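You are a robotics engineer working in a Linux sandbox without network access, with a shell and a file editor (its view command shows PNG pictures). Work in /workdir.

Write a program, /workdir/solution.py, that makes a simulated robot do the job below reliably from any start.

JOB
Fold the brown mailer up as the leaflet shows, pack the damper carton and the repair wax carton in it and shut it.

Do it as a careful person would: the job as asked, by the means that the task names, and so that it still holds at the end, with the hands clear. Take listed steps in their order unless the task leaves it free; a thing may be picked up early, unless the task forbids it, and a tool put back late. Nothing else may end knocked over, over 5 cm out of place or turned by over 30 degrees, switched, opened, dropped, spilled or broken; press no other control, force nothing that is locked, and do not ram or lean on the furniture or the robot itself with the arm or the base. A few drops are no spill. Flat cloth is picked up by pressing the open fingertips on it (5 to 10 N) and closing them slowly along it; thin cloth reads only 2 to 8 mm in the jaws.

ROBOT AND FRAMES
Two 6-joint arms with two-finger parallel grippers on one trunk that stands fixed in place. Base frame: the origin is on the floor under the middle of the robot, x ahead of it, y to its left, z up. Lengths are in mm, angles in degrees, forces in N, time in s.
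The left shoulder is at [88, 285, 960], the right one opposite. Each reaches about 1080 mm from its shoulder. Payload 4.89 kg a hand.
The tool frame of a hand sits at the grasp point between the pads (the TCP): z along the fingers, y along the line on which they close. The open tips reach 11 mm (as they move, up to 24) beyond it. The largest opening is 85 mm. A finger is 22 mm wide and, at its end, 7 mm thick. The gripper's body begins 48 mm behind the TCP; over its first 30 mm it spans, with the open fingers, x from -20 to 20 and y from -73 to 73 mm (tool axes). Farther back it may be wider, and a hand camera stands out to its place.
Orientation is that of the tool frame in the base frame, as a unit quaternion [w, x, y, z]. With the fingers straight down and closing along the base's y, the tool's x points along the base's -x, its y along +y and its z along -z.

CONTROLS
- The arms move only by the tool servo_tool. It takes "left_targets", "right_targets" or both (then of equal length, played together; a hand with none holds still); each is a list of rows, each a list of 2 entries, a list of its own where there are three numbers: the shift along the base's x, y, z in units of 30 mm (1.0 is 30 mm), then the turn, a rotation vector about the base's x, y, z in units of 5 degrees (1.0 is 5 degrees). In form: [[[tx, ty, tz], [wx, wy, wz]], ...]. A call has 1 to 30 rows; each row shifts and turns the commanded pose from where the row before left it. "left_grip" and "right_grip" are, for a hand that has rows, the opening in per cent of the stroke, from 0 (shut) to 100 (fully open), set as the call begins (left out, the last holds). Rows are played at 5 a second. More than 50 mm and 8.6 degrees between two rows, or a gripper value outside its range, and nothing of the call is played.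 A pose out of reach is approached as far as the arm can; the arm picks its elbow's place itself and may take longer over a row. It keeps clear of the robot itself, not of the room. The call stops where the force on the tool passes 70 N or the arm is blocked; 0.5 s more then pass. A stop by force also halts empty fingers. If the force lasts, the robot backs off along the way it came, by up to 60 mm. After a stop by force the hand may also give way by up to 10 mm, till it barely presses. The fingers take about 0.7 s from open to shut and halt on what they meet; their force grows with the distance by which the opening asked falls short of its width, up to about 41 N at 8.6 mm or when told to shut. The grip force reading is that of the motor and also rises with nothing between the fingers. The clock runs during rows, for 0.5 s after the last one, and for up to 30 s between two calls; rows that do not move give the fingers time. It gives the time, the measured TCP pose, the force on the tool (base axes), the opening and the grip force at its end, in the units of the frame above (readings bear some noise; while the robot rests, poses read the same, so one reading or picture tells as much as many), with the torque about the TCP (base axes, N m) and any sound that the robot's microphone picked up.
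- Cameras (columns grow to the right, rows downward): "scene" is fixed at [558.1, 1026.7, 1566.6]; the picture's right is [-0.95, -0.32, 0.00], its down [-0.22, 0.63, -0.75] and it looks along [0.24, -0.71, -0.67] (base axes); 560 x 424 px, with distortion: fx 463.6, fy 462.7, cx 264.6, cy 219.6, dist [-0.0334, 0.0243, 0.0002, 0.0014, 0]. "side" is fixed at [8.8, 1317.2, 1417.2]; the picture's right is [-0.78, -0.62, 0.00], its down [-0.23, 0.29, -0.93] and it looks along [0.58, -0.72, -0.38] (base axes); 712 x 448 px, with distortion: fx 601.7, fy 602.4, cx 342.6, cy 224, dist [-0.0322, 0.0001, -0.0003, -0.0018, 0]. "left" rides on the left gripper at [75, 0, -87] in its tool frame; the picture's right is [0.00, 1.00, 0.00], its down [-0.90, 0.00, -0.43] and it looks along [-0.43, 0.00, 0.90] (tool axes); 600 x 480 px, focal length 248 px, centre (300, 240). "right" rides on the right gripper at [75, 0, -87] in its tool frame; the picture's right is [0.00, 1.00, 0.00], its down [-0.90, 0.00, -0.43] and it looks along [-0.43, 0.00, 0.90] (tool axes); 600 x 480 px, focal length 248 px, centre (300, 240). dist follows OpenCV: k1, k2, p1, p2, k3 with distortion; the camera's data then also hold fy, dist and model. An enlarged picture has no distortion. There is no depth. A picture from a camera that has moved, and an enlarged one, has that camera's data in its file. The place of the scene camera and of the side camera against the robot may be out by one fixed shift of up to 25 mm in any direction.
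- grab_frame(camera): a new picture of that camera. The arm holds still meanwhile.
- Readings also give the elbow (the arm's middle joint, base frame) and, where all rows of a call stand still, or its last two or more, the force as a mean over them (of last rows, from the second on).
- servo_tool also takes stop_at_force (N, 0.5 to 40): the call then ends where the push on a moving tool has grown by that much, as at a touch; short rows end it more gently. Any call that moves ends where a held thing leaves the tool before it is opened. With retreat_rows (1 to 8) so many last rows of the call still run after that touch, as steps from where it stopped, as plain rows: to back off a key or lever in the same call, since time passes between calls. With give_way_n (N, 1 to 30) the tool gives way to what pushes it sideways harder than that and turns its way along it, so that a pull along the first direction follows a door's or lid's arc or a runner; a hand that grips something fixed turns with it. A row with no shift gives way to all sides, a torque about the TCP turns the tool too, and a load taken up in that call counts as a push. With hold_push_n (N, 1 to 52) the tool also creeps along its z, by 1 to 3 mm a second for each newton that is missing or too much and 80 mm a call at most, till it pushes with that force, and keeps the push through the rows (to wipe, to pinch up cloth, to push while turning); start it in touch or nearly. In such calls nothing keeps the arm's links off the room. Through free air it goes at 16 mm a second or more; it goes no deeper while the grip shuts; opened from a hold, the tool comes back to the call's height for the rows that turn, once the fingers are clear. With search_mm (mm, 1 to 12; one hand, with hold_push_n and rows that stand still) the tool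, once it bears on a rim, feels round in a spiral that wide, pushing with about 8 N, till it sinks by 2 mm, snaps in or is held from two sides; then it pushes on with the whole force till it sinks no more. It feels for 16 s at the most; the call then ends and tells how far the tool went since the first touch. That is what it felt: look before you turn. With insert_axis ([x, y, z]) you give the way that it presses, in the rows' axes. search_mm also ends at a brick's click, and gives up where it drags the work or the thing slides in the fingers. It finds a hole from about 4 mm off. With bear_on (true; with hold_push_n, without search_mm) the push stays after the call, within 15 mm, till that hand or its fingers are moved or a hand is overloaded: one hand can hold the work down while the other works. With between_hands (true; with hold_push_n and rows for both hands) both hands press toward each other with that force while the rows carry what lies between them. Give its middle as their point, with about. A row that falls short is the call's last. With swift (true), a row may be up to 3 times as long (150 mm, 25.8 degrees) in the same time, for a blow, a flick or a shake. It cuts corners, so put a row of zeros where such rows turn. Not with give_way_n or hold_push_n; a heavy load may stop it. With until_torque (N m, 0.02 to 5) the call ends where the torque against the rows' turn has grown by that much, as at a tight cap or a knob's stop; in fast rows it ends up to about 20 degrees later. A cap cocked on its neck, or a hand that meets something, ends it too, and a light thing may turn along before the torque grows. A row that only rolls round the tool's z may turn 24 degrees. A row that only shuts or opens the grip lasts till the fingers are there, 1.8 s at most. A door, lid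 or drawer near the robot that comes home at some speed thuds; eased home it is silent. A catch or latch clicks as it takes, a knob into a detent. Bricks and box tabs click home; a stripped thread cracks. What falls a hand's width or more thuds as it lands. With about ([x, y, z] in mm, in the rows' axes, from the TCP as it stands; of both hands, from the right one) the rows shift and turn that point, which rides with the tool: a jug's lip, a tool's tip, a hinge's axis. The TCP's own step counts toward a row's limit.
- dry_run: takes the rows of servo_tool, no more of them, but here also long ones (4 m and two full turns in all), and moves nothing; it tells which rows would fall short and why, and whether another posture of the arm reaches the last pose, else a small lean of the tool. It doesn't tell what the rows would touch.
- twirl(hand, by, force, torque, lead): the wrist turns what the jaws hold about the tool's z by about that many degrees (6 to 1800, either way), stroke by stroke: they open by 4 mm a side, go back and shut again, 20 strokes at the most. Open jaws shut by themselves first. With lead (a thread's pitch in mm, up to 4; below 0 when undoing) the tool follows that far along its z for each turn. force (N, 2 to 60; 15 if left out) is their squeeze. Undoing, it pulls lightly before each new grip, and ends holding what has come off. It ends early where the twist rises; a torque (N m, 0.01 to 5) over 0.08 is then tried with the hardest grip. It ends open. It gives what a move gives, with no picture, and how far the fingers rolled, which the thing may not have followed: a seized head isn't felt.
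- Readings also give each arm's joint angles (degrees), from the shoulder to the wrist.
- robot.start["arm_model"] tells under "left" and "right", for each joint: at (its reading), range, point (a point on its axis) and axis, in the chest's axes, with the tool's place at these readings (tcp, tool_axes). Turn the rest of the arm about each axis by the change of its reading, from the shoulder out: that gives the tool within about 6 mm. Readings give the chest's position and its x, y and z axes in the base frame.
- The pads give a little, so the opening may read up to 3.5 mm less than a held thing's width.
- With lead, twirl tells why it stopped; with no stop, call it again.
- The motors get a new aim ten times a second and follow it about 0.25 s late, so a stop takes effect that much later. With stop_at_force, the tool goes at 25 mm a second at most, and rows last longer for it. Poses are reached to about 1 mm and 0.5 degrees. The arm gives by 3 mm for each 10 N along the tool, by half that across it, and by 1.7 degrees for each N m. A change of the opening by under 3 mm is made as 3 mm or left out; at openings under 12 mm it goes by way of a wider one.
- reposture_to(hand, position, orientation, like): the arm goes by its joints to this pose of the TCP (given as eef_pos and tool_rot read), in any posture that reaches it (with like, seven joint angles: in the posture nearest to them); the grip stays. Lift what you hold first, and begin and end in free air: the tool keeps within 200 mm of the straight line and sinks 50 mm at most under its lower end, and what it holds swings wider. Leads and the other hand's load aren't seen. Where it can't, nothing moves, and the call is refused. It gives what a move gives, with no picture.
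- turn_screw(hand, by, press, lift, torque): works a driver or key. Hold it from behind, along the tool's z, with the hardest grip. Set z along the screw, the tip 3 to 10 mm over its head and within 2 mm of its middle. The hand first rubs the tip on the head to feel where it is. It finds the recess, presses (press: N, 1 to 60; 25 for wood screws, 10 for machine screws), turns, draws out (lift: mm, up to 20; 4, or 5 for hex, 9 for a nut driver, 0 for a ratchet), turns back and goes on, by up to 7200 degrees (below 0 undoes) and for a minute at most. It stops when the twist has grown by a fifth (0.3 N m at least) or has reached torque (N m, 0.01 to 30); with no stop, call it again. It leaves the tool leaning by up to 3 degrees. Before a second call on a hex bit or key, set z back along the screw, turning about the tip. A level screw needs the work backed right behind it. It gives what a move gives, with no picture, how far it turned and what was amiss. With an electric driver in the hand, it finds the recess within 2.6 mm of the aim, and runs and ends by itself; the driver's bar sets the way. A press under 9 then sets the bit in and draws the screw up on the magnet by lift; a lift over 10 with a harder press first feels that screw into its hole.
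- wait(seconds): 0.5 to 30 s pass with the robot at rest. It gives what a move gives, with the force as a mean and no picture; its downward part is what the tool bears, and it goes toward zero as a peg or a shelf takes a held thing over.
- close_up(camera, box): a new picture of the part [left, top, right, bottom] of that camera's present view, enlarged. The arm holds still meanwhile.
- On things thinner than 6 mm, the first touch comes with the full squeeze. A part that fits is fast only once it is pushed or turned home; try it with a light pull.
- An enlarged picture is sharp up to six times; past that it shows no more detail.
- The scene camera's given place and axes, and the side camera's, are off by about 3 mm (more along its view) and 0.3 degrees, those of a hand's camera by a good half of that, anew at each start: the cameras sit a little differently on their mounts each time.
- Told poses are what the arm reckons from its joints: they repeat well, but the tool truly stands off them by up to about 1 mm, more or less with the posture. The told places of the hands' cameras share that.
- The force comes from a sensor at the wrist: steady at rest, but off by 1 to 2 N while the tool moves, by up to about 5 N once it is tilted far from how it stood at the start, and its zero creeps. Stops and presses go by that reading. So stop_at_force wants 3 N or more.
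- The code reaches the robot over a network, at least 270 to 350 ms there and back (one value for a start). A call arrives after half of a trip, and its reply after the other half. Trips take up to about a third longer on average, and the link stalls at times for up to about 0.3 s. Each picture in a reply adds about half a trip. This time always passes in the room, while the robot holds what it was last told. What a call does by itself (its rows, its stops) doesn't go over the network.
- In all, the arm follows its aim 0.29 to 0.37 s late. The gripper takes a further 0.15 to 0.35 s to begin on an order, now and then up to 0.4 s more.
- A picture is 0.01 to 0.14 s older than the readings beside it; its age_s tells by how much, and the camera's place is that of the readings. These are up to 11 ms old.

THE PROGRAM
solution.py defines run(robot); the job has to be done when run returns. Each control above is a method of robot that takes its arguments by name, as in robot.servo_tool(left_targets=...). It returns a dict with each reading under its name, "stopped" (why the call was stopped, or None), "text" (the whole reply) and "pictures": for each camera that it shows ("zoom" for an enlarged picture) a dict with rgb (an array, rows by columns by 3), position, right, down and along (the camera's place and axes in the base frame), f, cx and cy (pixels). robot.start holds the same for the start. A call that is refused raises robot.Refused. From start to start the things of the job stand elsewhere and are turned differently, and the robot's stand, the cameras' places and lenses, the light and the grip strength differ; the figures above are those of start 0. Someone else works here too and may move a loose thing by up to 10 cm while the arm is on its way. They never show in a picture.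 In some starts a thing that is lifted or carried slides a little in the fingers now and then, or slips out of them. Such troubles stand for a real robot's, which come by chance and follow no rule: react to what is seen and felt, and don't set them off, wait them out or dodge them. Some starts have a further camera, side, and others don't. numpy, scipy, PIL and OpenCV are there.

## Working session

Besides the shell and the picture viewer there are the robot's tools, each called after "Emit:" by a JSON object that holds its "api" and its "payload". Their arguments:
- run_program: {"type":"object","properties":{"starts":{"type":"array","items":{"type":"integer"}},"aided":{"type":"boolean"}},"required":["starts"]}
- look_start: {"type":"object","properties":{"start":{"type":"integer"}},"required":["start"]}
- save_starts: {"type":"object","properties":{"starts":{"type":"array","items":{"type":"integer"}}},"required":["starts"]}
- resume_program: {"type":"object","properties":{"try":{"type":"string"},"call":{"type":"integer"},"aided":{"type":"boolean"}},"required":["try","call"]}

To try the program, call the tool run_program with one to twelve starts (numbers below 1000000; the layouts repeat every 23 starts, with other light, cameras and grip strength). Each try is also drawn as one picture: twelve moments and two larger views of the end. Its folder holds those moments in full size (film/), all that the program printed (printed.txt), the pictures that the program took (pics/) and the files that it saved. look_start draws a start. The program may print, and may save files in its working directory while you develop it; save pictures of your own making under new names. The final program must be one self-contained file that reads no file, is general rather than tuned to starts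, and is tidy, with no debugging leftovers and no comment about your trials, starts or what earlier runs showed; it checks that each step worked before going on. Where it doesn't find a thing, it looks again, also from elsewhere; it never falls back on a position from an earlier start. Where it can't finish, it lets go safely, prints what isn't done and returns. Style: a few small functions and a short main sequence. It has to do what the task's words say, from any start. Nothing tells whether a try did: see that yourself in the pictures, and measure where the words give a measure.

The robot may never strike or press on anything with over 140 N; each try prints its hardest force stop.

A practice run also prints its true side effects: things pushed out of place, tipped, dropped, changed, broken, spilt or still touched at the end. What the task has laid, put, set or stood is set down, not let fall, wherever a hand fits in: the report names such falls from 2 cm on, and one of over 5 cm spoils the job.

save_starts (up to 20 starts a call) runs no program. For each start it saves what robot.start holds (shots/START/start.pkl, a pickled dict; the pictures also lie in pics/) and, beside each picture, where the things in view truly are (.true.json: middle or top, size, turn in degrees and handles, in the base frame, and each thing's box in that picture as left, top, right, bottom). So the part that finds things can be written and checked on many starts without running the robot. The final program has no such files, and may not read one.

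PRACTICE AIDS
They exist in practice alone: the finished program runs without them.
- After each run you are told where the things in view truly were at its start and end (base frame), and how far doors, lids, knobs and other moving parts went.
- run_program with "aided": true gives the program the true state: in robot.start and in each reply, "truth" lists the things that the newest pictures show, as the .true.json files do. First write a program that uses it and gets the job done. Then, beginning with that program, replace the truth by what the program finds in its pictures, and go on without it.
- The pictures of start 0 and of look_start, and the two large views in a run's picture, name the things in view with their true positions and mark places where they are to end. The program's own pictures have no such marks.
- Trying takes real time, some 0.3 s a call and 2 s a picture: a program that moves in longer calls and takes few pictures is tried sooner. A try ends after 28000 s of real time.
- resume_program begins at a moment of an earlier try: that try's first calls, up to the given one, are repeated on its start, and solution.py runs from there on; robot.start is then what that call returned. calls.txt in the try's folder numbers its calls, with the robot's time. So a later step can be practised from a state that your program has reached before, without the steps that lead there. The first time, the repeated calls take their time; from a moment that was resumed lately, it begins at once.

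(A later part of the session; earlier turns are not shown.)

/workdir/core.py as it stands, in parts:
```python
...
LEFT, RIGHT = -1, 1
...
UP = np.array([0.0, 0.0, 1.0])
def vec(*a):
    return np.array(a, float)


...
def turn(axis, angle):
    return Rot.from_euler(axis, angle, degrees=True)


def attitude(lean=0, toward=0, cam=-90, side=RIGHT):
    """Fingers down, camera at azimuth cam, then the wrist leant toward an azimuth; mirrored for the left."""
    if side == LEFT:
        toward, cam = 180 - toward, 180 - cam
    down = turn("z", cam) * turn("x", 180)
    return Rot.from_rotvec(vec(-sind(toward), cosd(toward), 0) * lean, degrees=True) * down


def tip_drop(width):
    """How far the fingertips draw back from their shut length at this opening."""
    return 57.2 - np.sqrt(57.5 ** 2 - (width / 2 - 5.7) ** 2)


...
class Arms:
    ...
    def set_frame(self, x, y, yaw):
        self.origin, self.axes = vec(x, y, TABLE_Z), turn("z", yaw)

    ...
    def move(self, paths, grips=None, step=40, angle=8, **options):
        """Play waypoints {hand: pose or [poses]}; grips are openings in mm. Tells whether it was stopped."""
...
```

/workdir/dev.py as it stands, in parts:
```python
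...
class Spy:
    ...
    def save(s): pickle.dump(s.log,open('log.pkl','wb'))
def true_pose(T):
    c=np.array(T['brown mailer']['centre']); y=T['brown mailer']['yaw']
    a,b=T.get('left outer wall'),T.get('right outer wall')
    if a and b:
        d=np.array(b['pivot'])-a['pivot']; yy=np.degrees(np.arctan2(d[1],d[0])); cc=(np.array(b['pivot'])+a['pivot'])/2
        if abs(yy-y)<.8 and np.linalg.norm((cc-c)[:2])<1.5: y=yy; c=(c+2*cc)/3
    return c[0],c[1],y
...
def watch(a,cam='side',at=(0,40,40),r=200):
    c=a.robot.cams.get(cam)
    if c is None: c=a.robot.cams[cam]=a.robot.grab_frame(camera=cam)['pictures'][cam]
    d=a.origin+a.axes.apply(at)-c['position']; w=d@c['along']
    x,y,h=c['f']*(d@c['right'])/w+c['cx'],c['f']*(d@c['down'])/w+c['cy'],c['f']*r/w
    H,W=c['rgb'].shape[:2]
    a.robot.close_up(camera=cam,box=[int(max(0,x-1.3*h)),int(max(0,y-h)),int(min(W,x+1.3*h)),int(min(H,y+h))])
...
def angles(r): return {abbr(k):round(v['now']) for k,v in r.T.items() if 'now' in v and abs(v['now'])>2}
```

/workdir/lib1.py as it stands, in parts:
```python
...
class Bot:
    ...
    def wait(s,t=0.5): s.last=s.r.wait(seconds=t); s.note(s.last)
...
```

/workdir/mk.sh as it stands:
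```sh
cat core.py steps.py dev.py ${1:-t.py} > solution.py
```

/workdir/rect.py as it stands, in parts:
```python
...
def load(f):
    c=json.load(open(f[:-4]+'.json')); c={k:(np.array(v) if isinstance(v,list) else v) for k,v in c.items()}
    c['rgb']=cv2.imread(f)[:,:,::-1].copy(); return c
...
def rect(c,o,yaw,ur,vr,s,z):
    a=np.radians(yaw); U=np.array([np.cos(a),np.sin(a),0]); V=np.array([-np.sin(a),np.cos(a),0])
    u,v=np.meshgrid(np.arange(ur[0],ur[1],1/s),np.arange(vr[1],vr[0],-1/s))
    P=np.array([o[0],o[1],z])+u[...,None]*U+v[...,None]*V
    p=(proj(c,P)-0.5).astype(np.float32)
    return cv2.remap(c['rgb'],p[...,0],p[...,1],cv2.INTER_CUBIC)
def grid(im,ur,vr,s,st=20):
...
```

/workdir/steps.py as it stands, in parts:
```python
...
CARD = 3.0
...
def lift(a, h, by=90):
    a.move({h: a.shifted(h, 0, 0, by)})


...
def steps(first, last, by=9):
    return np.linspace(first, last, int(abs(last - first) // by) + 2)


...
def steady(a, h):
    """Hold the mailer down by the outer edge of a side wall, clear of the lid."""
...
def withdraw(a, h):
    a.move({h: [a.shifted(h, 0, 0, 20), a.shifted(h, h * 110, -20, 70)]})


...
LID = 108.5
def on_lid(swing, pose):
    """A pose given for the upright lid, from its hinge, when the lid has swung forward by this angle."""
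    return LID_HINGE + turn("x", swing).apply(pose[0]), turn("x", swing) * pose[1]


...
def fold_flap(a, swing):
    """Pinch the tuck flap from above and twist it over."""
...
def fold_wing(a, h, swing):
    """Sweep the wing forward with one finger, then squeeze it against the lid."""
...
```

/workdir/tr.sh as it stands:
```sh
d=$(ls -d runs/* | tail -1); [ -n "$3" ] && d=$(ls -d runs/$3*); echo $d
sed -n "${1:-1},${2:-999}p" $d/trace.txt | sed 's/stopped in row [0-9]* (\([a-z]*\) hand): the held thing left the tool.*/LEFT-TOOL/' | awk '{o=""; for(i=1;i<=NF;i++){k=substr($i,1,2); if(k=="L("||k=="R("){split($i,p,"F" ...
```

Emit:
{"api": "resume_program", "payload": {"try": "runs/039_start9", "call": 143, "aided": true}}

```text
start 9: the program ran to its end; ended at 458 s after 26 calls; force stops 0; side effects: sm mailer right dust is still touched; damper carton was let fall 2 cm into its place; picture: runs/040_start9/film.png
truly, at the start (base frame, mm): brown mailer middle [709.0, 235.0, 741.0], turned -90.0 degrees; damper carton middle [816.0, -109.0, 761.0], turned 84.0 degrees; brown mailer inside top [713.0, 235.0, 743.0], turned -90.0 degrees; repair wax carton middle [737.0, -101.0, 760.0], turned 84.0 degrees; brown mailer left front ear middle [622.0, 350.0, 741.0], turned to -0.0 degrees (shut 90.0, open 0.0); brown mailer front wall middle [621.0, 235.0, 741.0], turned to 0.0 degrees (shut 90.0, open 0.0); brown mailer left outer wall middle [708.0, 360.0, 741.0], turned to -0.0 degrees (shut 90.0, open 0.0); brown mailer left wall top middle [708.0, 395.0, 741.0], turned to 0.0 degrees (shut 90.0, open 0.0); brown mailer left inner wall middle [708.0, 429.0, 741.0], turned to 0.0 degrees (shut 90.0, open 0.0); brown mailer right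 front ear middle [622.0, 120.0, 741.0], turned to -0.0 degrees (shut 90.0, open 0.0); brown mailer left back ear middle [795.0, 350.0, 741.0], turned to 0.0 degrees (shut 90.0, open 0.0); brown mailer back wall middle [797.0, 235.0, 741.0], turned to -0.0 degrees (shut 90.0, open 0.0); brown mailer right outer wall middle [709.0, 110.0, 741.0], turned to -0.0 degrees (shut 90.0, open 0.0); brown mailer right wall top middle [709.0, 75.0, 741.0], turned to 0.0 degrees (shut 90.0, open 0.0); brown mailer right back ear middle [796.0, 120.0, 741.0], turned to 0.0 degrees (shut 90.0, open 0.0); brown mailer right inner wall middle [709.0, 41.0, 741.0], turned to 0.0 degrees (shut 90.0, open 0.0)
truly, at the end (base frame, mm): brown mailer middle [657.0, 262.0, 742.0], turned -93.0 degrees; damper carton middle [816.0, -110.0, 761.0], turned 85.0 degrees; brown mailer inside top [661.0, 261.0, 743.0], turned -93.0 degrees; repair wax carton middle [681.0, 245.0, 752.0], turned 101.0 degrees; brown mailer right back ear middle [684.0, 170.0, 772.0], turned to 89.5 degrees (shut 90.0, open 0.0); brown mailer right outer wall middle [652.0, 168.0, 773.0], turned to 89.6 degrees (shut 90.0, open 0.0); brown mailer right wall top middle [652.0, 172.0, 805.0], turned to 81.1 degrees (shut 90.0, open 0.0); brown mailer right inner wall middle [652.0, 175.0, 775.0], turned to 98.2 degrees (shut 90.0, open 0.0); brown mailer right lid wing middle [706.0, 161.0, 862.0], turned to 47.8 degrees (shut 90.0, open 0.0); brown mailer back wall middle [714.0, 258.0, 773.0], turned to 89.1 degrees (shut 90.0, open 0.0); brown mailer tuck flap middle [716.0, 258.0, 925.0], turned to 73.9 degrees (shut 90.0, open 0.0); brown mailer front wall middle [600.0, 265.0, 773.0], turned to 89.5 degrees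 (shut 90.0, open 0.0); brown mailer lid middle [728.0, 258.0, 858.0], turned to -12.5 degrees (shut 90.0, open 0.0); brown mailer left lid wing middle [715.0, 354.0, 863.0], turned to 53.0 degrees (shut 90.0, open 0.0); brown mailer left inner wall middle [662.0, 348.0, 775.0], turned to 96.2 degrees (shut 90.0, open 0.0); brown mailer left back ear middle [694.0, 350.0, 772.0], turned to 89.5 degrees (shut 90.0, open 0.0)
truly, parts that move: brown mailer left front ear turns from 90 (shut) to 0 (open) degrees: -0 at the start, -0 to -0 on the way, -0 at the end; brown mailer front wall turns from 90 (shut) to 0 (open) degrees: 0 at the start, 0 to 89.5 on the way, 89.5 at the end; brown mailer left outer wall turns from 90 (shut) to 0 (open) degrees: -0 at the start, -0 to 90.4 on the way, 89.6 at the end; brown mailer left wall top turns from 90 (shut) to 0 (open) degrees: 0 at the start, 0 to 83.1 on the way, 83.1 at the end; brown mailer left inner wall turns from 90 (shut) to 0 (open) degrees: 0 at the start, 0 to 96.3 on the way, 96.2 at the end; brown mailer right front ear turns from 90 (shut) to 0 (open) degrees: -0 at the start, -0 to 90 on the way, 89.5 at the end; brown mailer left back ear turns from 90 (shut) to 0 (open) degrees: 0 at the start, 0 to 89.5 on the way, 89.5 at the end; brown mailer back wall turns from 90 (shut) to 0 (open) degrees: -0 at the start, -0 to 91.2 on the way, 89.1 at the end
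2 {'lwt': 83, 'low': 90, 'liw': 96, 'fw': 89, 'bw': 89, 'rwt': 81, 'l': -14, 'rfe': 90, 'row': 90, 'riw': 98}
8 {'lwt': 83, 'low': 90, 'liw': 96, 'fw': 89, 'bw': 91, 'rwt': 81, 'l': -10, 'rlw': 52, 'rfe': 90, 'row': 90, 'riw': 98, 'rbe': 90}
18 {'lwt': 83, 'low': 90, 'liw': 96, 'llw': 53, 'fw': 89, 'bw': 90, 'rwt': 81, 'l': -10, 'rlw': 53, 'rfe': 90, 'row': 90, 'riw': 98, 'rbe': 90}
26 {'lwt': 83, 'low': 90, 'liw': 96, 'llw': 53, 'fw': 90, 'bw': 89, 'rwt': 81, 'l': -12, 'rlw': 48, 'rfe': 90, 'row': 90, 'riw': 98, 'rbe': 90, 'tf': 74}
```

```bash
cd /workdir; ./tr.sh | cut -c1-170
```

```text
runs/040_start9
1 watch dam:343,159,21 y176 t0 rep:-11,48,11 y182 t0 lwt=83 low=90 liw=96 llw=-1 fw=89 bw=89 rwt=81 l=-14 rfe=90 row=90 riw=98 M=-11,14,1y3t0
2 watch
3 fold_wing L(-98,-8,55)w71F-1,0,5 R(117,122,88)w50 rbe=90 M=0,0,1y0t0
4 fold_wing L(-100,-8,55)w71F-7,0,5 R(65,57,102)w53F8,0,4 rep:2,30,21 y177 t6 llw=-4 bw=91 l=-9 rlw=78 M=0,-5,11y-2t6
5 fold_wing L(-100,-8,55)w71F-6,0,5 R(58,56,105)w34F9,0,5 rep:2,36,22 y181 t7 l=-10 rlw=91 M=3,2,12y2t7
6 fold_wing L(-100,-8,55)w71F-7,-1,6 R(57,60,106)w34F9,1,5 rep:3,38,23 y182 t7 llw=-5 rlw=92 M=4,4,13y3t7
7 fold_wing R(155,50,102)w50 rep:6,24,11 y174 t0 llw=-2 rlw=52 M=2,-10,1y-4t0
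8 watch
9 withdraw L(-208,-29,123)w70 tf=1
10 steady R(93,-8,66)w70 rep:-5,21,11 y174 t0 rlw=56 M=-9,-13,1y-4t0
11 feel_down R(93,-7,55)w70F1,-1,2 rep:-5,21,12 y174 t0 M=-9,-13,2y-4t0
12 steady R(93,-4,52)w72F0,4,17 rlw=55
13 fold_wing L(-117,121,86)w50 R(94,-3,49)w72F1,6,16 rlw=52 M=-10,-13,2y-4t0
14 fold_wing L(-64,55,101)w53F-9,0,4 R(97,-7,28)w70F9,-1,2 rep:-5,15,27 y177 t10 llw=75 bw=90 l=-8 rlw=67 M=-12,-20,18y-2t10
15 fold_wing L(-59,55,104)w33F-10,1,5 R(97,-7,27)w70F10,-1,2 rep:-6,24,28 y171 t11 llw=93 rlw=65 M=-16,-10,19y-7t11
16 fold_wing L(-58,58,104)w33F-11,2,6 R(97,-7,27)w70F10,-1,2 rep:-7,26,28 y170 t11 llw=94 rlw=64 M=-17,-8,19y-9t11
17 fold_wing L(-155,50,100)w50 rep:-10,11,21 y175 t6 llw=53 l=-10 rlw=53 M=-18,-23,11y-3t6
18 watch
19 fold_flap L(-20,83,199)w75 rep:-10,20,19 y168 t5 fw=90 l=-11 rlw=47 M=-22,-13,9y-10t5
20 fold_flap L(-20,83,199)w3 rep:1,-6,27 y192 t12 rlw=64 tf=10 M=-14,-27,22y-2t12
21 fold_flap L(-24,102,151)w4F-14,0,4 R(98,-7,27)w70F12,-1,0 rep:8,-8,31 y191 t24 bw=88 l=-17 rlw=53 tf=126 M=-7,-31,31y-2t24
22 fold_flap L(-24,102,151)w4F-13,0,3 R(98,-7,27)w70F12,-1,0 l=-16 tf=125
23 fold_flap L(-25,55,186)w4F-10,0,0 R(96,-8,28)w71F9,-2,1 rep:6,-3,22 y192 t10 bw=89 l=-8 rlw=61 tf=78 M=-10,-29,17y-2t10
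24 fold_flap L(-21,54,185)w30F-1,-2,-1 rep:2,4,12 y189 t0 l=-12 rlw=48 tf=74 M=-15,-20,2y-5t0
25 fold_flap L(-61,-29,261)w30
26 watch
```

```bash
cd /workdir
python3 - <<'E'
import pickle
for n,tag,r,T in pickle.load(open('runs/039_start9/log.pkl','rb')):
    if n in(8,9,10,20,21,22): print(n,r['right_width'],r['right_grasp_force'],r['right_force'])
E
sed -i 's/vec(h \* (u + 7.8), v + fork \/ 2, 38)/vec(h * (u + 7.8), v + fork \/ 2, 44)/; s/arc = \[(112, 35), (112, 10), (112, -12), (102, -28), (86, -38), (70, -38), (56, -32)\]/arc = [(112, 35), (112, 10), (110, -10), (100, -25), (86, -33), (70, -34), (56, -30)]/' steps.py
cat > t.py <<'E'
def main(a,r):
    def fix(set=True):
        watch(a,'scene',(0,0,80),200)
        if set: a.set_frame(*true_pose(r.T))
        print(a.robot.n,angles(r))
    a.set_frame(663,236,-91); fix(); steady(a,LEFT)
    fold_wing(a,RIGHT,-11); fix(0)
    withdraw(a,LEFT); fix(); steady(a,RIGHT)
    fold_wing(a,LEFT,-11); fix(0)
    fold_flap(a,-11); fix(0)
E
./mk.sh
```

```text
8 35.6 9.6 [-0.5, 0.4, 0.3]
9 35.6 9.8 [0.0, -0.1, -0.6]
10 35.6 10.0 [-0.5, 0.4, 0.1]
20 47.5 9.5 [-0.5, 0.1, 0.8]
21 47.5 9.0 [-0.2, -0.2, -0.4]
22 45.4 0.1 [-0.2, 0.2, 0.1]
```

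Emit:
{"api": "resume_program", "payload": {"try": "runs/037_start9", "call": 116, "aided": true}}

```text
start 9: the program ran to its end; ended at 402 s after 31 calls; force stops 0; side effects: sm mailer right roll is still touched; picture: runs/041_start9/film.png
truly, at the start (base frame, mm): brown mailer middle [709.0, 235.0, 741.0], turned -90.0 degrees; damper carton middle [816.0, -109.0, 761.0], turned 84.0 degrees; brown mailer inside top [713.0, 235.0, 743.0], turned -90.0 degrees; repair wax carton middle [737.0, -101.0, 760.0], turned 84.0 degrees; brown mailer left front ear middle [622.0, 350.0, 741.0], turned to -0.0 degrees (shut 90.0, open 0.0); brown mailer front wall middle [621.0, 235.0, 741.0], turned to 0.0 degrees (shut 90.0, open 0.0); brown mailer left outer wall middle [708.0, 360.0, 741.0], turned to -0.0 degrees (shut 90.0, open 0.0); brown mailer left wall top middle [708.0, 395.0, 741.0], turned to 0.0 degrees (shut 90.0, open 0.0); brown mailer left inner wall middle [708.0, 429.0, 741.0], turned to 0.0 degrees (shut 90.0, open 0.0); brown mailer right front ear middle [622.0, 120.0, 741.0], turned to -0.0 degrees (shut 90.0, open 0.0); brown mailer left back ear middle [795.0, 350.0, 741.0], turned to 0.0 degrees (shut 90.0, open 0.0); brown mailer back wall middle [797.0, 235.0, 741.0], turned to -0.0 degrees (shut 90.0, open 0.0); brown mailer right outer wall middle [709.0, 110.0, 741.0], turned to -0.0 degrees (shut 90.0, open 0.0); brown mailer right wall top middle [709.0, 75.0, 741.0], turned to 0.0 degrees (shut 90.0, open 0.0); brown mailer right back ear middle [796.0, 120.0, 741.0], turned to 0.0 degrees (shut 90.0, open 0.0); brown mailer right inner wall middle [709.0, 41.0, 741.0], turned to 0.0 degrees (shut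 90.0, open 0.0)
truly, at the end (base frame, mm): brown mailer middle [663.0, 236.0, 741.0], turned -91.0 degrees; damper carton middle [816.0, -109.0, 761.0], turned 84.0 degrees; brown mailer inside top [667.0, 236.0, 743.0], turned -91.0 degrees; repair wax carton middle [737.0, -101.0, 760.0], turned 84.0 degrees; brown mailer right wall top middle [661.0, 146.0, 805.0], turned to 81.0 degrees (shut 90.0, open 0.0); brown mailer right outer wall middle [661.0, 143.0, 773.0], turned to 89.9 degrees (shut 90.0, open 0.0); brown mailer right inner wall middle [661.0, 150.0, 775.0], turned to 98.3 degrees (shut 90.0, open 0.0); brown mailer right back ear middle [692.0, 145.0, 771.0], turned to 89.5 degrees (shut 90.0, open 0.0); brown mailer right lid wing middle [706.0, 153.0, 864.0], turned to 90.4 degrees (shut 90.0, open 0.0); brown mailer front wall middle [606.0, 237.0, 773.0], turned to 89.5 degrees (shut 90.0, open 0.0); brown mailer back wall middle [719.0, 235.0, 773.0], turned to 90.8 degrees (shut 90.0, open 0.0); brown mailer lid middle [731.0, 235.0, 858.0], turned to -13.7 degrees (shut 90.0, open 0.0); brown mailer tuck flap middle [719.0, 235.0, 926.0], turned to 72.3 degrees (shut 90.0, open 0.0); brown mailer left lid wing middle [710.0, 317.0, 864.0], turned to 91.2 degrees (shut 90.0, open 0.0); brown mailer left wall top middle [665.0, 326.0, 805.0], turned to 83.0 degrees (shut 90.0, open 0.0); brown mailer left inner wall middle [664.0, 323.0, 774.0], turned to 96.3 degrees (shut 90.0, open 0.0)
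truly, parts that move: brown mailer left front ear turns from 90 (shut) to 0 (open) degrees: -0 at the start, -0 to -0 on the way, -0 at the end; brown mailer front wall turns from 90 (shut) to 0 (open) degrees: 0 at the start, 0 to 89.5 on the way, 89.5 at the end; brown mailer left outer wall turns from 90 (shut) to 0 (open) degrees: -0 at the start, -0 to 90.4 on the way, 89.6 at the end; brown mailer left wall top turns from 90 (shut) to 0 (open) degrees: 0 at the start, 0 to 83 on the way, 83 at the end; brown mailer left inner wall turns from 90 (shut) to 0 (open) degrees: 0 at the start, 0 to 96.3 on the way, 96.3 at the end; brown mailer right front ear turns from 90 (shut) to 0 (open) degrees: -0 at the start, -0 to 90 on the way, 89.5 at the end; brown mailer left back ear turns from 90 (shut) to 0 (open) degrees: 0 at the start, 0 to 89.5 on the way, 89.5 at the end; brown mailer back wall turns from 90 (shut) to 0 (open) degrees: -0 at the start, -0 to 91 on the way, 90.8 at the end
2 {'rwt': 81, 'lwt': 83, 'rfe': 90, 'row': 90, 'riw': 98, 'rbe': 90, 'low': 90, 'liw': 96, 'l': -11}
11 {'rwt': 81, 'rlw': 90, 'lwt': 83, 'rfe': 90, 'row': 90, 'riw': 98, 'rbe': 90, 'low': 90, 'liw': 96, 'l': -12, 'fw': 89, 'bw': 90, 'lbe': 90}
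14 {'rwt': 81, 'rlw': 90, 'lwt': 83, 'rfe': 90, 'row': 90, 'riw': 98, 'rbe': 90, 'low': 90, 'liw': 96, 'l': -12, 'fw': 89, 'bw': 90, 'lbe': 90}
23 {'rwt': 81, 'rlw': 90, 'lwt': 83, 'rfe': 90, 'row': 90, 'riw': 98, 'llw': 91, 'rbe': 90, 'low': 90, 'liw': 96, 'l': -10, 'fw': 89, 'bw': 89, 'lbe': 90}
31 {'rwt': 81, 'rlw': 90, 'lwt': 83, 'rfe': 90, 'row': 90, 'riw': 98, 'llw': 91, 'rbe': 90, 'low': 90, 'liw': 96, 'l': -14, 'tf': 72, 'fw': 90, 'bw': 91, 'lbe': 90}
```

```bash
cd /workdir; ./tr.sh | cut -c1-170
```

```text
runs/041_start9
1 watch dam:342,159,21 y175 t0 rep:336,80,20 y175 t0 rwt=81 lwt=83 rfe=90 row=90 riw=98 rbe=90 low=90 liw=96 l=-11 tf=1 M=0,-1,1y0t0
2 watch
3 steady L(-93,-8,67)w70 fw=89 bw=90 M=0,0,1y-0t0
4 feel_down L(-93,-8,58)w70
5 steady L(-94,-8,56)w72F1,-2,19 M=0,0,3y-0t1
6 fold_wing L(-94,-7,56)w72F1,-2,17 R(118,123,95)w50 M=0,0,2y-0t1
7 fold_wing L(-95,-8,56)w72F-2,-2,17 R(63,59,108)w50F3,-1,2 rlw=130 llw=-2 bw=91 M=1,-1,6y-1t2
8 fold_wing L(-95,-7,56)w72F-1,-2,17 R(56,56,110)w26F2,-1,1 rlw=145 l=-14 bw=90 M=1,-1,5y-1t2
9 fold_wing L(-95,-7,56)w72F-1,-2,17 R(54,59,110)w18F2,-1,2 rlw=156 l=-13 M=1,0,4y-0t2
10 fold_wing L(-94,-7,56)w72F1,-2,19 R(156,51,109)w50 rlw=90 l=-12 M=1,0,2y-1t0
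11 watch lbe=90
12 withdraw L(-130,-14,85)w70 M=1,0,1y-1t0 !LEFT-TOOL
13 withdraw L(-204,-28,121)w70
14 watch
15 steady R(93,-9,67)w71 M=0,0,1y-0t0
16 feel_down R(93,-8,58)w71F1,-1,2 M=0,0,1y1t0
17 steady R(93,-8,56)w72F1,-3,19
18 fold_wing L(-118,124,94)w50 R(93,-8,56)w72F-1,-3,17 M=0,0,2y1t0
19 fold_wing L(-62,60,107)w50F-3,-1,0 R(94,-8,56)w72F3,-3,17 llw=132 l=-9 M=-1,-1,4y1t2
20 fold_wing L(-56,56,110)w26F-2,-1,0 R(93,-8,57)w72F1,-3,17 llw=147 l=-11 M=-1,-1,3y1t1
21 fold_wing L(-54,60,109)w18 R(93,-8,57)w72F1,-2,17 llw=158 M=-1,0,2y1t0
22 fold_wing L(-156,53,109)w50 R(93,-8,57)w72F0,-2,17 llw=91 bw=89 M=-1,0,1y1t0
23 watch l=-10
24 fold_flap L(-20,83,199)w75 R(93,-8,57)w72F0,-3,17 M=-1,0,2y1t0
25 fold_flap L(-20,83,199)w3 R(93,-8,56)w72F1,-3,19 tf=0
26 fold_flap L(-20,101,154)w3F-1,-2,5 R(93,-7,56)w72F0,-2,18 l=-35 tf=122 fw=90 bw=87 M=-1,1,1y1t0
27 fold_flap L(-20,101,153)w3F0,-2,5 R(93,-7,56)w72F1,-2,18
28 fold_flap L(-20,55,186)w3F-1,0,2 R(93,-7,56)w72F1,-2,18 l=-13 tf=73 bw=91
29 fold_flap L(-20,55,185)w30F-1,-1,-1 R(93,-7,56)w72F1,-2,19 l=-14 tf=72 M=-1,1,2y1t0
30 fold_flap L(-60,-29,261)w30 R(93,-7,56)w72F1,-2,17 M=-1,1,1y1t0
31 watch
```

```bash
cd /workdir
cat >> steps.py <<'E'


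def fork_pose(swing, below, lean, fork, gap=0):
    """The rear fingertip on the lid's outside, so far below the flap's crease; the wrist leans back from the lid."""
    R = turn("x", -lean) * attitude(0, 0, 0, LEFT)
    rear = vec(-12, CARD / 2 + gap, LID - below)
    return on_lid(swing, (rear + turn("x", -lean).apply([0, -fork / 2, 0]) + R.apply(UP) * tip_drop(fork), R))


def shut_lid(a, swing):
    """Take the lid and its flap in the open jaws, swing them down till the flap is in, and press the lid home."""
    a.move({LEFT: [fork_pose(swing, -70, 5, 44, 8), fork_pose(swing, -25, 5, 44, 8)]}, {LEFT: 44})
    a.move({LEFT: fork_pose(swing, 22, 5, 44, 6)}, step=5)
    a.move({LEFT: [fork_pose(swing + 5, 26, 12, 34)] * 2}, {LEFT: 34}, step=4)
    a.move({LEFT: [fork_pose(t, 32, np.interp(t, [0, 25], [15, 30]), 34) for t in steps(swing + 8, 55, 6)]}, step=9)
    a.move({LEFT: [fork_pose(t, 32, 31, 34) for t in (60, 65, 70)]}, step=5)
    a.move({LEFT: [fork_pose(74, 24, 50, 34), fork_pose(78, 18, 70, 34)]}, step=5)
    a.move({LEFT: [fork_pose(84, 18, 76, 34)]}, step=5)
    a.move({LEFT: [fork_pose(93, 18, 84, 34)]}, step=4, stop_at_force=12)
E
cat > t.py <<'E'
def main(a,r):
    def fix(set=True):
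        watch(a,'scene',(0,0,80),200)
        if set: a.set_frame(*true_pose(r.T))
        print(a.robot.n,angles(r))
    a.set_frame(663,236,-91); fix()
    shut_lid(a,-13); fix(0); a.robot.wait(seconds=3)
    lift(a,LEFT,80); fix(0); withdraw(a,RIGHT); a.robot.wait(seconds=20); fix(0)
E
./mk.sh
```

```text
(no output)
```

Emit:
{"api": "resume_program", "payload": {"try": "runs/041_start9", "call": 147, "aided": true}}

```text
start 9: the program ran to its end; ended at 453 s after 18 calls; force stops 0; side effects: none; picture: runs/042_start9/film.png
truly, at the start (base frame, mm): brown mailer middle [709.0, 235.0, 741.0], turned -90.0 degrees; damper carton middle [816.0, -109.0, 761.0], turned 84.0 degrees; brown mailer inside top [713.0, 235.0, 743.0], turned -90.0 degrees; repair wax carton middle [737.0, -101.0, 760.0], turned 84.0 degrees; brown mailer left front ear middle [622.0, 350.0, 741.0], turned to -0.0 degrees (shut 90.0, open 0.0); brown mailer front wall middle [621.0, 235.0, 741.0], turned to 0.0 degrees (shut 90.0, open 0.0); brown mailer left outer wall middle [708.0, 360.0, 741.0], turned to -0.0 degrees (shut 90.0, open 0.0); brown mailer left wall top middle [708.0, 395.0, 741.0], turned to 0.0 degrees (shut 90.0, open 0.0); brown mailer left inner wall middle [708.0, 429.0, 741.0], turned to 0.0 degrees (shut 90.0, open 0.0); brown mailer right front ear middle [622.0, 120.0, 741.0], turned to -0.0 degrees (shut 90.0, open 0.0); brown mailer left back ear middle [795.0, 350.0, 741.0], turned to 0.0 degrees (shut 90.0, open 0.0); brown mailer back wall middle [797.0, 235.0, 741.0], turned to -0.0 degrees (shut 90.0, open 0.0); brown mailer right outer wall middle [709.0, 110.0, 741.0], turned to -0.0 degrees (shut 90.0, open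 0.0); brown mailer right wall top middle [709.0, 75.0, 741.0], turned to 0.0 degrees (shut 90.0, open 0.0); brown mailer right back ear middle [796.0, 120.0, 741.0], turned to 0.0 degrees (shut 90.0, open 0.0); brown mailer right inner wall middle [709.0, 41.0, 741.0], turned to 0.0 degrees (shut 90.0, open 0.0)
truly, at the end (base frame, mm): brown mailer middle [663.0, 236.0, 741.0], turned -91.0 degrees; damper carton middle [816.0, -109.0, 761.0], turned 84.0 degrees; brown mailer inside top [667.0, 236.0, 743.0], turned -91.0 degrees; repair wax carton middle [737.0, -101.0, 760.0], turned 84.0 degrees; brown mailer lid middle [663.0, 236.0, 802.0], turned to 91.2 degrees (shut 90.0, open 0.0); brown mailer front wall middle [606.0, 237.0, 773.0], turned to 89.3 degrees (shut 90.0, open 0.0); brown mailer tuck flap middle [609.0, 237.0, 772.0], turned to 88.4 degrees (shut 90.0, open 0.0); brown mailer left wall top middle [665.0, 326.0, 805.0], turned to 83.0 degrees (shut 90.0, open 0.0); brown mailer right wall top middle [661.0, 146.0, 805.0], turned to 81.0 degrees (shut 90.0, open 0.0); brown mailer left lid wing middle [665.0, 318.0, 779.0], turned to 91.2 degrees (shut 90.0, open 0.0); brown mailer left inner wall middle [664.0, 323.0, 774.0], turned to 96.3 degrees (shut 90.0, open 0.0); brown mailer left outer wall middle [665.0, 330.0, 773.0], turned to 89.6 degrees (shut 90.0, open 0.0); brown mailer right lid wing middle [662.0, 154.0, 779.0], turned to 90.4 degrees (shut 90.0, open 0.0); brown mailer right outer wall middle [661.0, 143.0, 773.0], turned to 89.6 degrees (shut 90.0, open 0.0); brown mailer right inner wall middle [661.0, 150.0, 775.0], turned to 98.2 degrees (shut 90.0, open 0.0); brown mailer back wall middle [718.0, 235.0, 773.0],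 turned to 91.1 degrees (shut 90.0, open 0.0)
truly, parts that move: brown mailer left front ear turns from 90 (shut) to 0 (open) degrees: -0 at the start, -0 to -0 on the way, -0 at the end; brown mailer front wall turns from 90 (shut) to 0 (open) degrees: 0 at the start, 0 to 89.5 on the way, 89.3 at the end; brown mailer left outer wall turns from 90 (shut) to 0 (open) degrees: -0 at the start, -0 to 90.4 on the way, 89.6 at the end; brown mailer left wall top turns from 90 (shut) to 0 (open) degrees: 0 at the start, 0 to 83 on the way, 83 at the end; brown mailer left inner wall turns from 90 (shut) to 0 (open) degrees: 0 at the start, 0 to 96.3 on the way, 96.3 at the end; brown mailer right front ear turns from 90 (shut) to 0 (open) degrees: -0 at the start, -0 to 90 on the way, 89.5 at the end; brown mailer left back ear turns from 90 (shut) to 0 (open) degrees: 0 at the start, 0 to 0 on the way, 0 at the end; brown mailer back wall turns from 90 (shut) to 0 (open) degrees: -0 at the start, -0 to 91.1 on the way, 91.1 at the end
2 {'rwt': 81, 'row': 90, 'riw': 98, 'rfe': 90, 'rbe': 90, 'rlw': 90, 'fw': 90, 'bw': 91, 'l': -14, 'tf': 72, 'llw': 91, 'lwt': 83}
11 {'rwt': 81, 'row': 90, 'riw': 98, 'rfe': 90, 'rbe': 90, 'rlw': 90, 'fw': 89, 'bw': 91, 'l': 91, 'tf': 88, 'llw': 91, 'lwt': 83, 'liw': 96}
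14 {'rwt': 81, 'row': 90, 'riw': 98, 'rfe': 90, 'rbe': 90, 'rlw': 90, 'fw': 89, 'bw': 91, 'l': 91, 'tf': 88, 'llw': 91, 'lwt': 83, 'liw': 96}
18 {'rwt': 81, 'row': 90, 'riw': 98, 'rfe': 90, 'rbe': 90, 'rlw': 90, 'fw': 89, 'bw': 91, 'l': 91, 'tf': 88, 'llw': 91, 'lwt': 83, 'liw': 96, 'low': 90}
```

```bash
cd /workdir; ./tr.sh | cut -c1-170
```

```text
runs/042_start9
1 watch dam:342,159,21 y175 t0 rep:336,80,20 y175 t0 rwt=81 row=90 riw=98 rfe=90 rbe=90 rlw=90 fw=90 bw=91 l=-14 tf=72 llw=91 lwt=83 M=0,0,1y0t0
2 watch
3 shut_lid L(-12,74,197)w44 R(93,-10,56)w72F1,-1,18
4 shut_lid L(-12,61,153)w44F-1,0,3 R(94,-10,56)w72F1,-2,17 l=-11 tf=118
5 shut_lid L(-11,52,152)w35F0,0,2 R(94,-10,56)w72F1,-2,17 l=-9 tf=121
6 shut_lid L(-11,-21,102)w35F-2,0,3 R(94,-10,56)w72F1,-2,17 l=52 tf=120 liw=96
7 shut_lid L(-11,-29,82)w35F0,-2,2 R(94,-10,56)w72F1,-2,17 l=67 tf=118
8 shut_lid L(-10,-49,82)w35 R(94,-10,56)w72F1,-2,18 l=76 tf=101
9 shut_lid L(-11,-51,73)w35F1,0,2 R(94,-10,56)w72F1,-2,17 l=82 tf=97
10 shut_lid L(-11,-51,58)w35 R(94,-10,56)w72F1,-2,17 fw=89 l=91 tf=88
11 watch
12 main R(94,-10,56)w72F1,-2,18
13 lift L(-10,-50,137)w34 R(94,-10,56)w72F1,-2,17
14 watch
15 withdraw R(136,-19,86)w71 !LEFT-TOOL
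16 withdraw R(203,-29,126)w71 low=90
17 main
18 watch
```

```bash
cd /workdir
ls runs/042_start9 runs/042_start9/film runs/042_start9/pics | head -60; python3 -c "
from PIL import Image; im=Image.open('runs/042_start9/film.png'); print(im.size); w,h=im.size; im.crop((0,int(h*.55),w,h)).save('m.png')"
```

```text
runs/042_start9:
calls.txt
film
film.png
log.pkl
pics
printed.txt
solution.py
trace.txt

runs/042_start9/film:
00_318s.png
01_336s.png
02_336s.png
03_356s.png
04_376s.png
05_397s.png
06_397s.png
07_403s.png
08_426s.png
09_452s.png
10_452s.png
11_453s.png

runs/042_start9/pics:
189_zoom.json
189_zoom.png
190_scene.json
190_scene.png
191_zoom.json
191_zoom.png
200_zoom.json
200_zoom.png
204_zoom.json
204_zoom.png
209_zoom.json
209_zoom.png
(1280, 1000)
```

View /workdir/m.png

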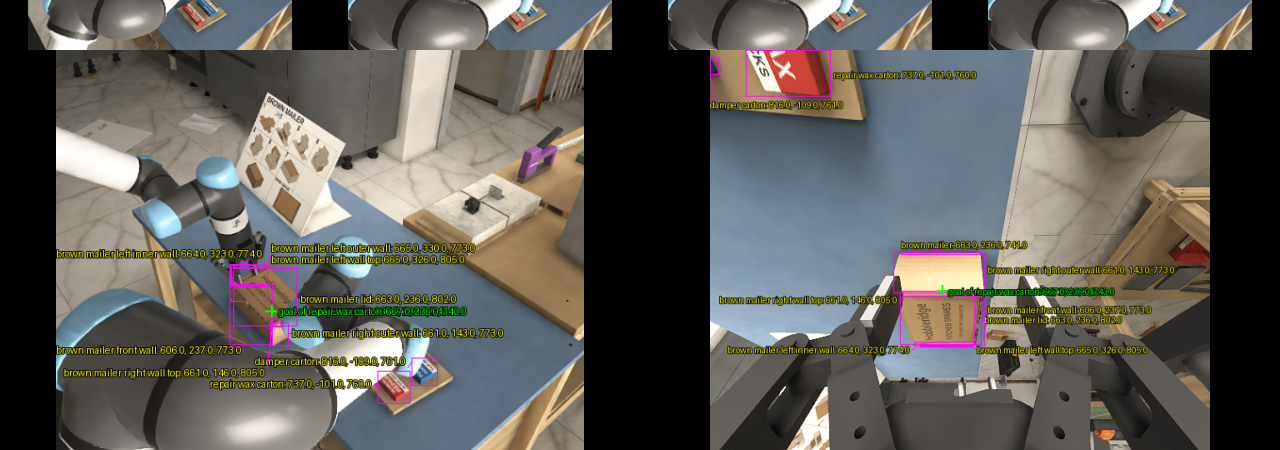

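```bash
cd /workdir; cat rect.py mont.py e2.py; ls shots/0 shots/0/pics; python3 - <<'E'
import pickle,cv2,numpy as np
ims=[]
for s in range(0,24):
    d=pickle.load(open(f'shots/{s}/start.pkl','rb')); im=cv2.resize(d['pictures']['left']['rgb'][:,:,::-1],(300,240),interpolation=cv2.INTER_AREA)
    cv2.putText(im,str(s),(4,16),0,.6,(0,0,255),2); ims.append(im)
cv2.imwrite('m.png',np.vstack([np.hstack(ims[i:i+6]) for i in range(0,24,6)]))
E
```

```text
import numpy as np, cv2, json
def load(f):
    c=json.load(open(f[:-4]+'.json')); c={k:(np.array(v) if isinstance(v,list) else v) for k,v in c.items()}
    c['rgb']=cv2.imread(f)[:,:,::-1].copy(); return c
def proj(c,P):
    d=np.asarray(P,float)-c['position']; z=d@c['along']; x=d@c['right']/z; y=d@c['down']/z
    if 'dist' in c:
        k1,k2,p1,p2,k3=c['dist']; r=x*x+y*y; g=1+k1*r+k2*r*r+k3*r**3
        x,y=x*g+2*p1*x*y+p2*(r+2*x*x), y*g+p1*(r+2*y*y)+2*p2*x*y
    return np.stack([c['f']*x+c['cx'],c.get('fy',c['f'])*y+c['cy']],-1)
def rect(c,o,yaw,ur,vr,s,z):
    a=np.radians(yaw); U=np.array([np.cos(a),np.sin(a),0]); V=np.array([-np.sin(a),np.cos(a),0])
    u,v=np.meshgrid(np.arange(ur[0],ur[1],1/s),np.arange(vr[1],vr[0],-1/s))
    P=np.array([o[0],o[1],z])+u[...,None]*U+v[...,None]*V
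    p=(proj(c,P)-0.5).astype(np.float32)
    return cv2.remap(c['rgb'],p[...,0],p[...,1],cv2.INTER_CUBIC)
def grid(im,ur,vr,s,st=20):
    im=im.copy()
    for u in range(int(np.ceil(ur[0]/st))*st,ur[1],st):
        x=int((u-ur[0])*s); cv2.putText(im,str(u),(x-10,12),0,.4,(255,255,0))
        for v in range(int(np.ceil(vr[0]/10))*10,vr[1],10):
            for uu in (0,10): cv2.circle(im,(x+int(uu*s),int((vr[1]-v)*s)),1,(255,0,0),-1)
    for v in range(int(np.ceil(vr[0]/st))*st,vr[1],st): cv2.putText(im,str(v),(0,int((vr[1]-v)*s)+4),0,.4,(255,255,0))
    return im
import sys
from PIL import Image
out=sys.argv[1]; nc=int(sys.argv[2]); w=int(sys.argv[3]); fs=sys.argv[4:]
ims=[Image.open(f).convert('RGB') for f in fs]
ims=[i.resize((w,int(i.height*w/i.width)),Image.LANCZOS) for i in ims]
h=max(i.height for i in ims)
W=Image.new('RGB',(w*nc,h*((len(ims)+nc-1)//nc)))
for k,i in enumerate(ims): W.paste(i,(w*(k%nc),h*(k//nc)))
W.save(out)
from rect import *
import pickle
ims=[]
for s in range(23):
    d=pickle.load(open(f'shots/{s}/start.pkl','rb')); out=[]
    for n,c in d['pictures'].items():
        c={k:(np.array(v) if isinstance(v,list) else v) for k,v in c.items()}
        im=rect(c,(0,0),0,(480,760),(-300,500),1,740).astype(float)
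        b=(im[...,2]-im[...,0])/(im.sum(-1)+30)
        g=cv2.GaussianBlur(b,(0,0),1.2); e=(g[:,4:]-g[:,:-4])*((im.sum(-1)[:,4:]>0)&(im.sum(-1)[:,:-4]>0))*(g[:,4:]>.05)
        p=np.clip(e,0,.1).sum(0)[:170]; out.append('%s %d (%.0f)'%(n,482+p.argmax(),p.max()))
    print(s,out)
shots/0:
pics
start.pkl

shots/0/pics:
000_left.json
000_left.png
000_left.true.json
000_right.json
000_right.png
000_right.true.json
000_scene.json
000_scene.png
000_scene.true.json
000_side.json
000_side.png
000_side.true.json
```

View /workdir/m.png

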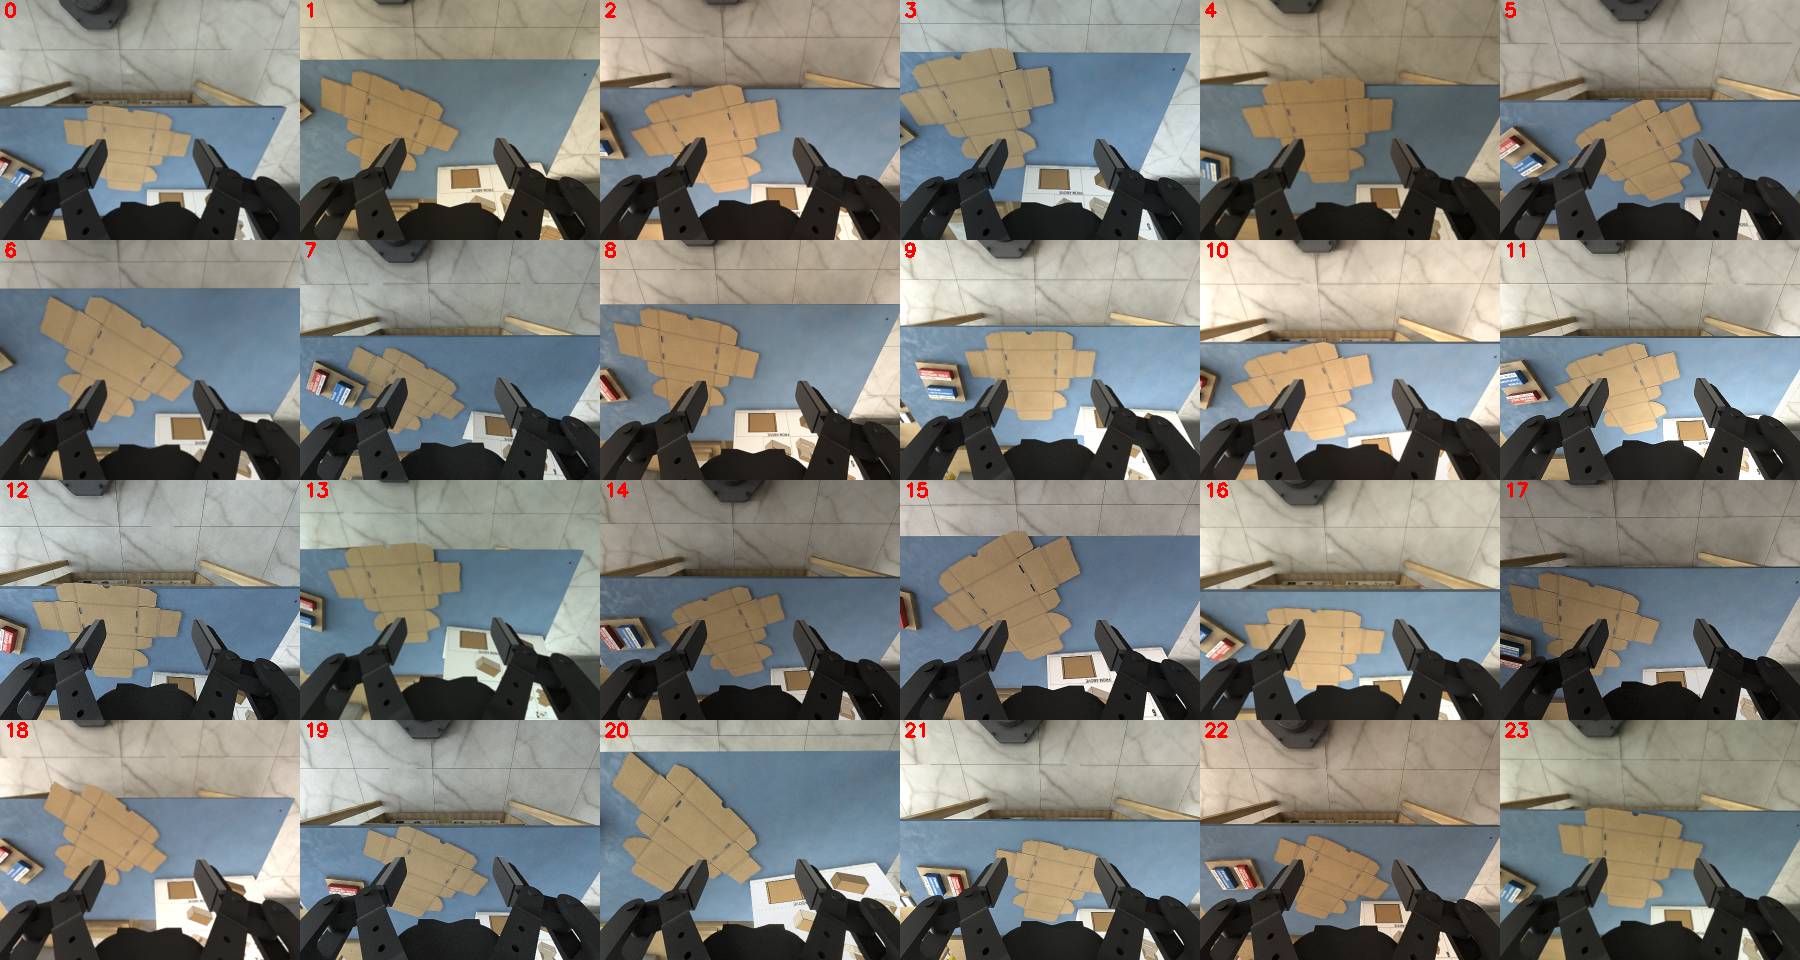

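```bash
cd /workdir; sed -n 50,72p viz.py; python3 - <<'E'
import pickle,cv2,numpy as np,json
from rect import *
d=pickle.load(open('shots/15/start.pkl','rb')); c=d['pictures']['left']; print({k:(v if k!='rgb' else v.shape) for k,v in c.items()}); print([k for k in d], d['arm_model']['right'].keys(), d['arm_model']['right']['point'][0] if 'point' in d['arm_model']['right'] else '')
T=json.load(open('shots/15/pics/000_left.true.json')); T=T if isinstance(T,list) else T['things']; m=[t for t in T if t['name']=='brown mailer'][0]
c={k:(np.array(v) if isinstance(v,list) else v) for k,v in c.items()}
im=rect(c,m['centre'],m['yaw'],(-240,240),(-135,300),2,743)
cv2.imwrite('m.png',grid(im,(-240,240),(-135,300),2,40)[:,:,::-1])
E
```

```text
EAR=[(0,2.5),(49,2.5),(52,6),(52,44.5),(27,58.5),(0,60.5)]
WING=[(0,2),(10,4),(18,7.5),(27,14),(36,23),(45,35),(53,48),(53,83),(0,102)]
def mailer(a):
    """a: dict of hinge angles by the truth's names; parts in the mailer frame"""
    out={}
    def T(p=(0,0,0),ax='x',d=0):
        m=np.eye(4); m[:3,:3]=Rot.from_euler(ax,d,degrees=True).as_matrix(); m[:3,3]=p; return m
    def add(n,m,poly): out[n]=(np.array([[x,y,z,1] for x,y in poly for z in(-1.5,1.5)])@m.T)[:,:3]
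    rc=lambda x0,x1,y0,y1:[(x0,y0),(x1,y0),(x1,y1),(x0,y1)]
    F=T((0,0,1.5)); add('floor',F,rc(-93,93,-56.5,56.5)); g=lambda n:a.get(n,0)
    W={}
    for n,e,H in(('front',-1,62),('back',1,63.3)):
        W[n]=m=F@T((0,e*56.5,0),'x',e*g(n+' wall')); add(n+' wall',m,rc(-90,90,0,e*H))
        for s,sn in((1,'right'),(-1,'left')):
            nm=f'{sn} {n} ear'; add(nm,m@T((s*90,0,0),'y',-s*g(nm)),[(s*x,e*y) for x,y in EAR])
    L=W['back']@T((0,63.3,0),'x',g('lid')); add('lid',L,rc(-82,82,0,108.5))
    add('tuck flap',L@T((0,108.5,0),'x',g('tuck flap')),[(-77,0),(77,0),(77,38),(72,50),(58,56.5),(-58,56.5),(-72,50),(-77,38)])
    for s,sn in((1,'right'),(-1,'left')):
        add(sn+' lid wing',L@T((s*82,0,0),'y',-s*g(sn+' lid wing')),[(s*x,y) for x,y in WING])
        m=F@T((s*93,0,0),'y',-s*g(sn+' outer wall')); add(sn+' outer wall',m,rc(0,s*63,-57.5,57.5))
        m=m@T((s*63,0,0),'y',-s*g(sn+' wall top')); add(sn+' wall top',m,rc(0,s*6.4,-53.5,53.5))
        m=m@T((s*6.4,0,0),'y',-s*g(sn+' inner wall')); add(sn+' inner wall',m,[(0,-53.5),(s*60,-51),(s*60,51),(0,53.5)])
    return out
{'position': array([ 636.7,  276.9, 1078.5]), 'right': array([ 6.e-04,  1.e+00, -7.e-04]), 'down': array([ 9.027e-01, -3.000e-04,  4.303e-01]), 'along': array([ 0.4303, -0.001 , -0.9027]), 'f': 248.0, 'cx': 300.0, 'cy': 240.0, 'age_s': 0.035, 'rgb': (480, 600, 3)}
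['stopped', 'text', 'time', 'left_eef_pos', 'left_tool_rot', 'left_force', 'left_moment', 'left_width', 'left_grasp_force', 'left_joint angles', 'left_elbow', 'right_eef_pos', 'right_tool_rot', 'right_force', 'right_moment', 'right_width', 'right_grasp_force', 'right_joint angles', 'right_elbow', 'chest position', 'chest axes', 'pictures', 'arm_model'] dict_keys(['at', 'range', 'point', 'axis', 'slides', 'tcp', 'tool_axes']) [60.0, -420.0, 0.0]
```

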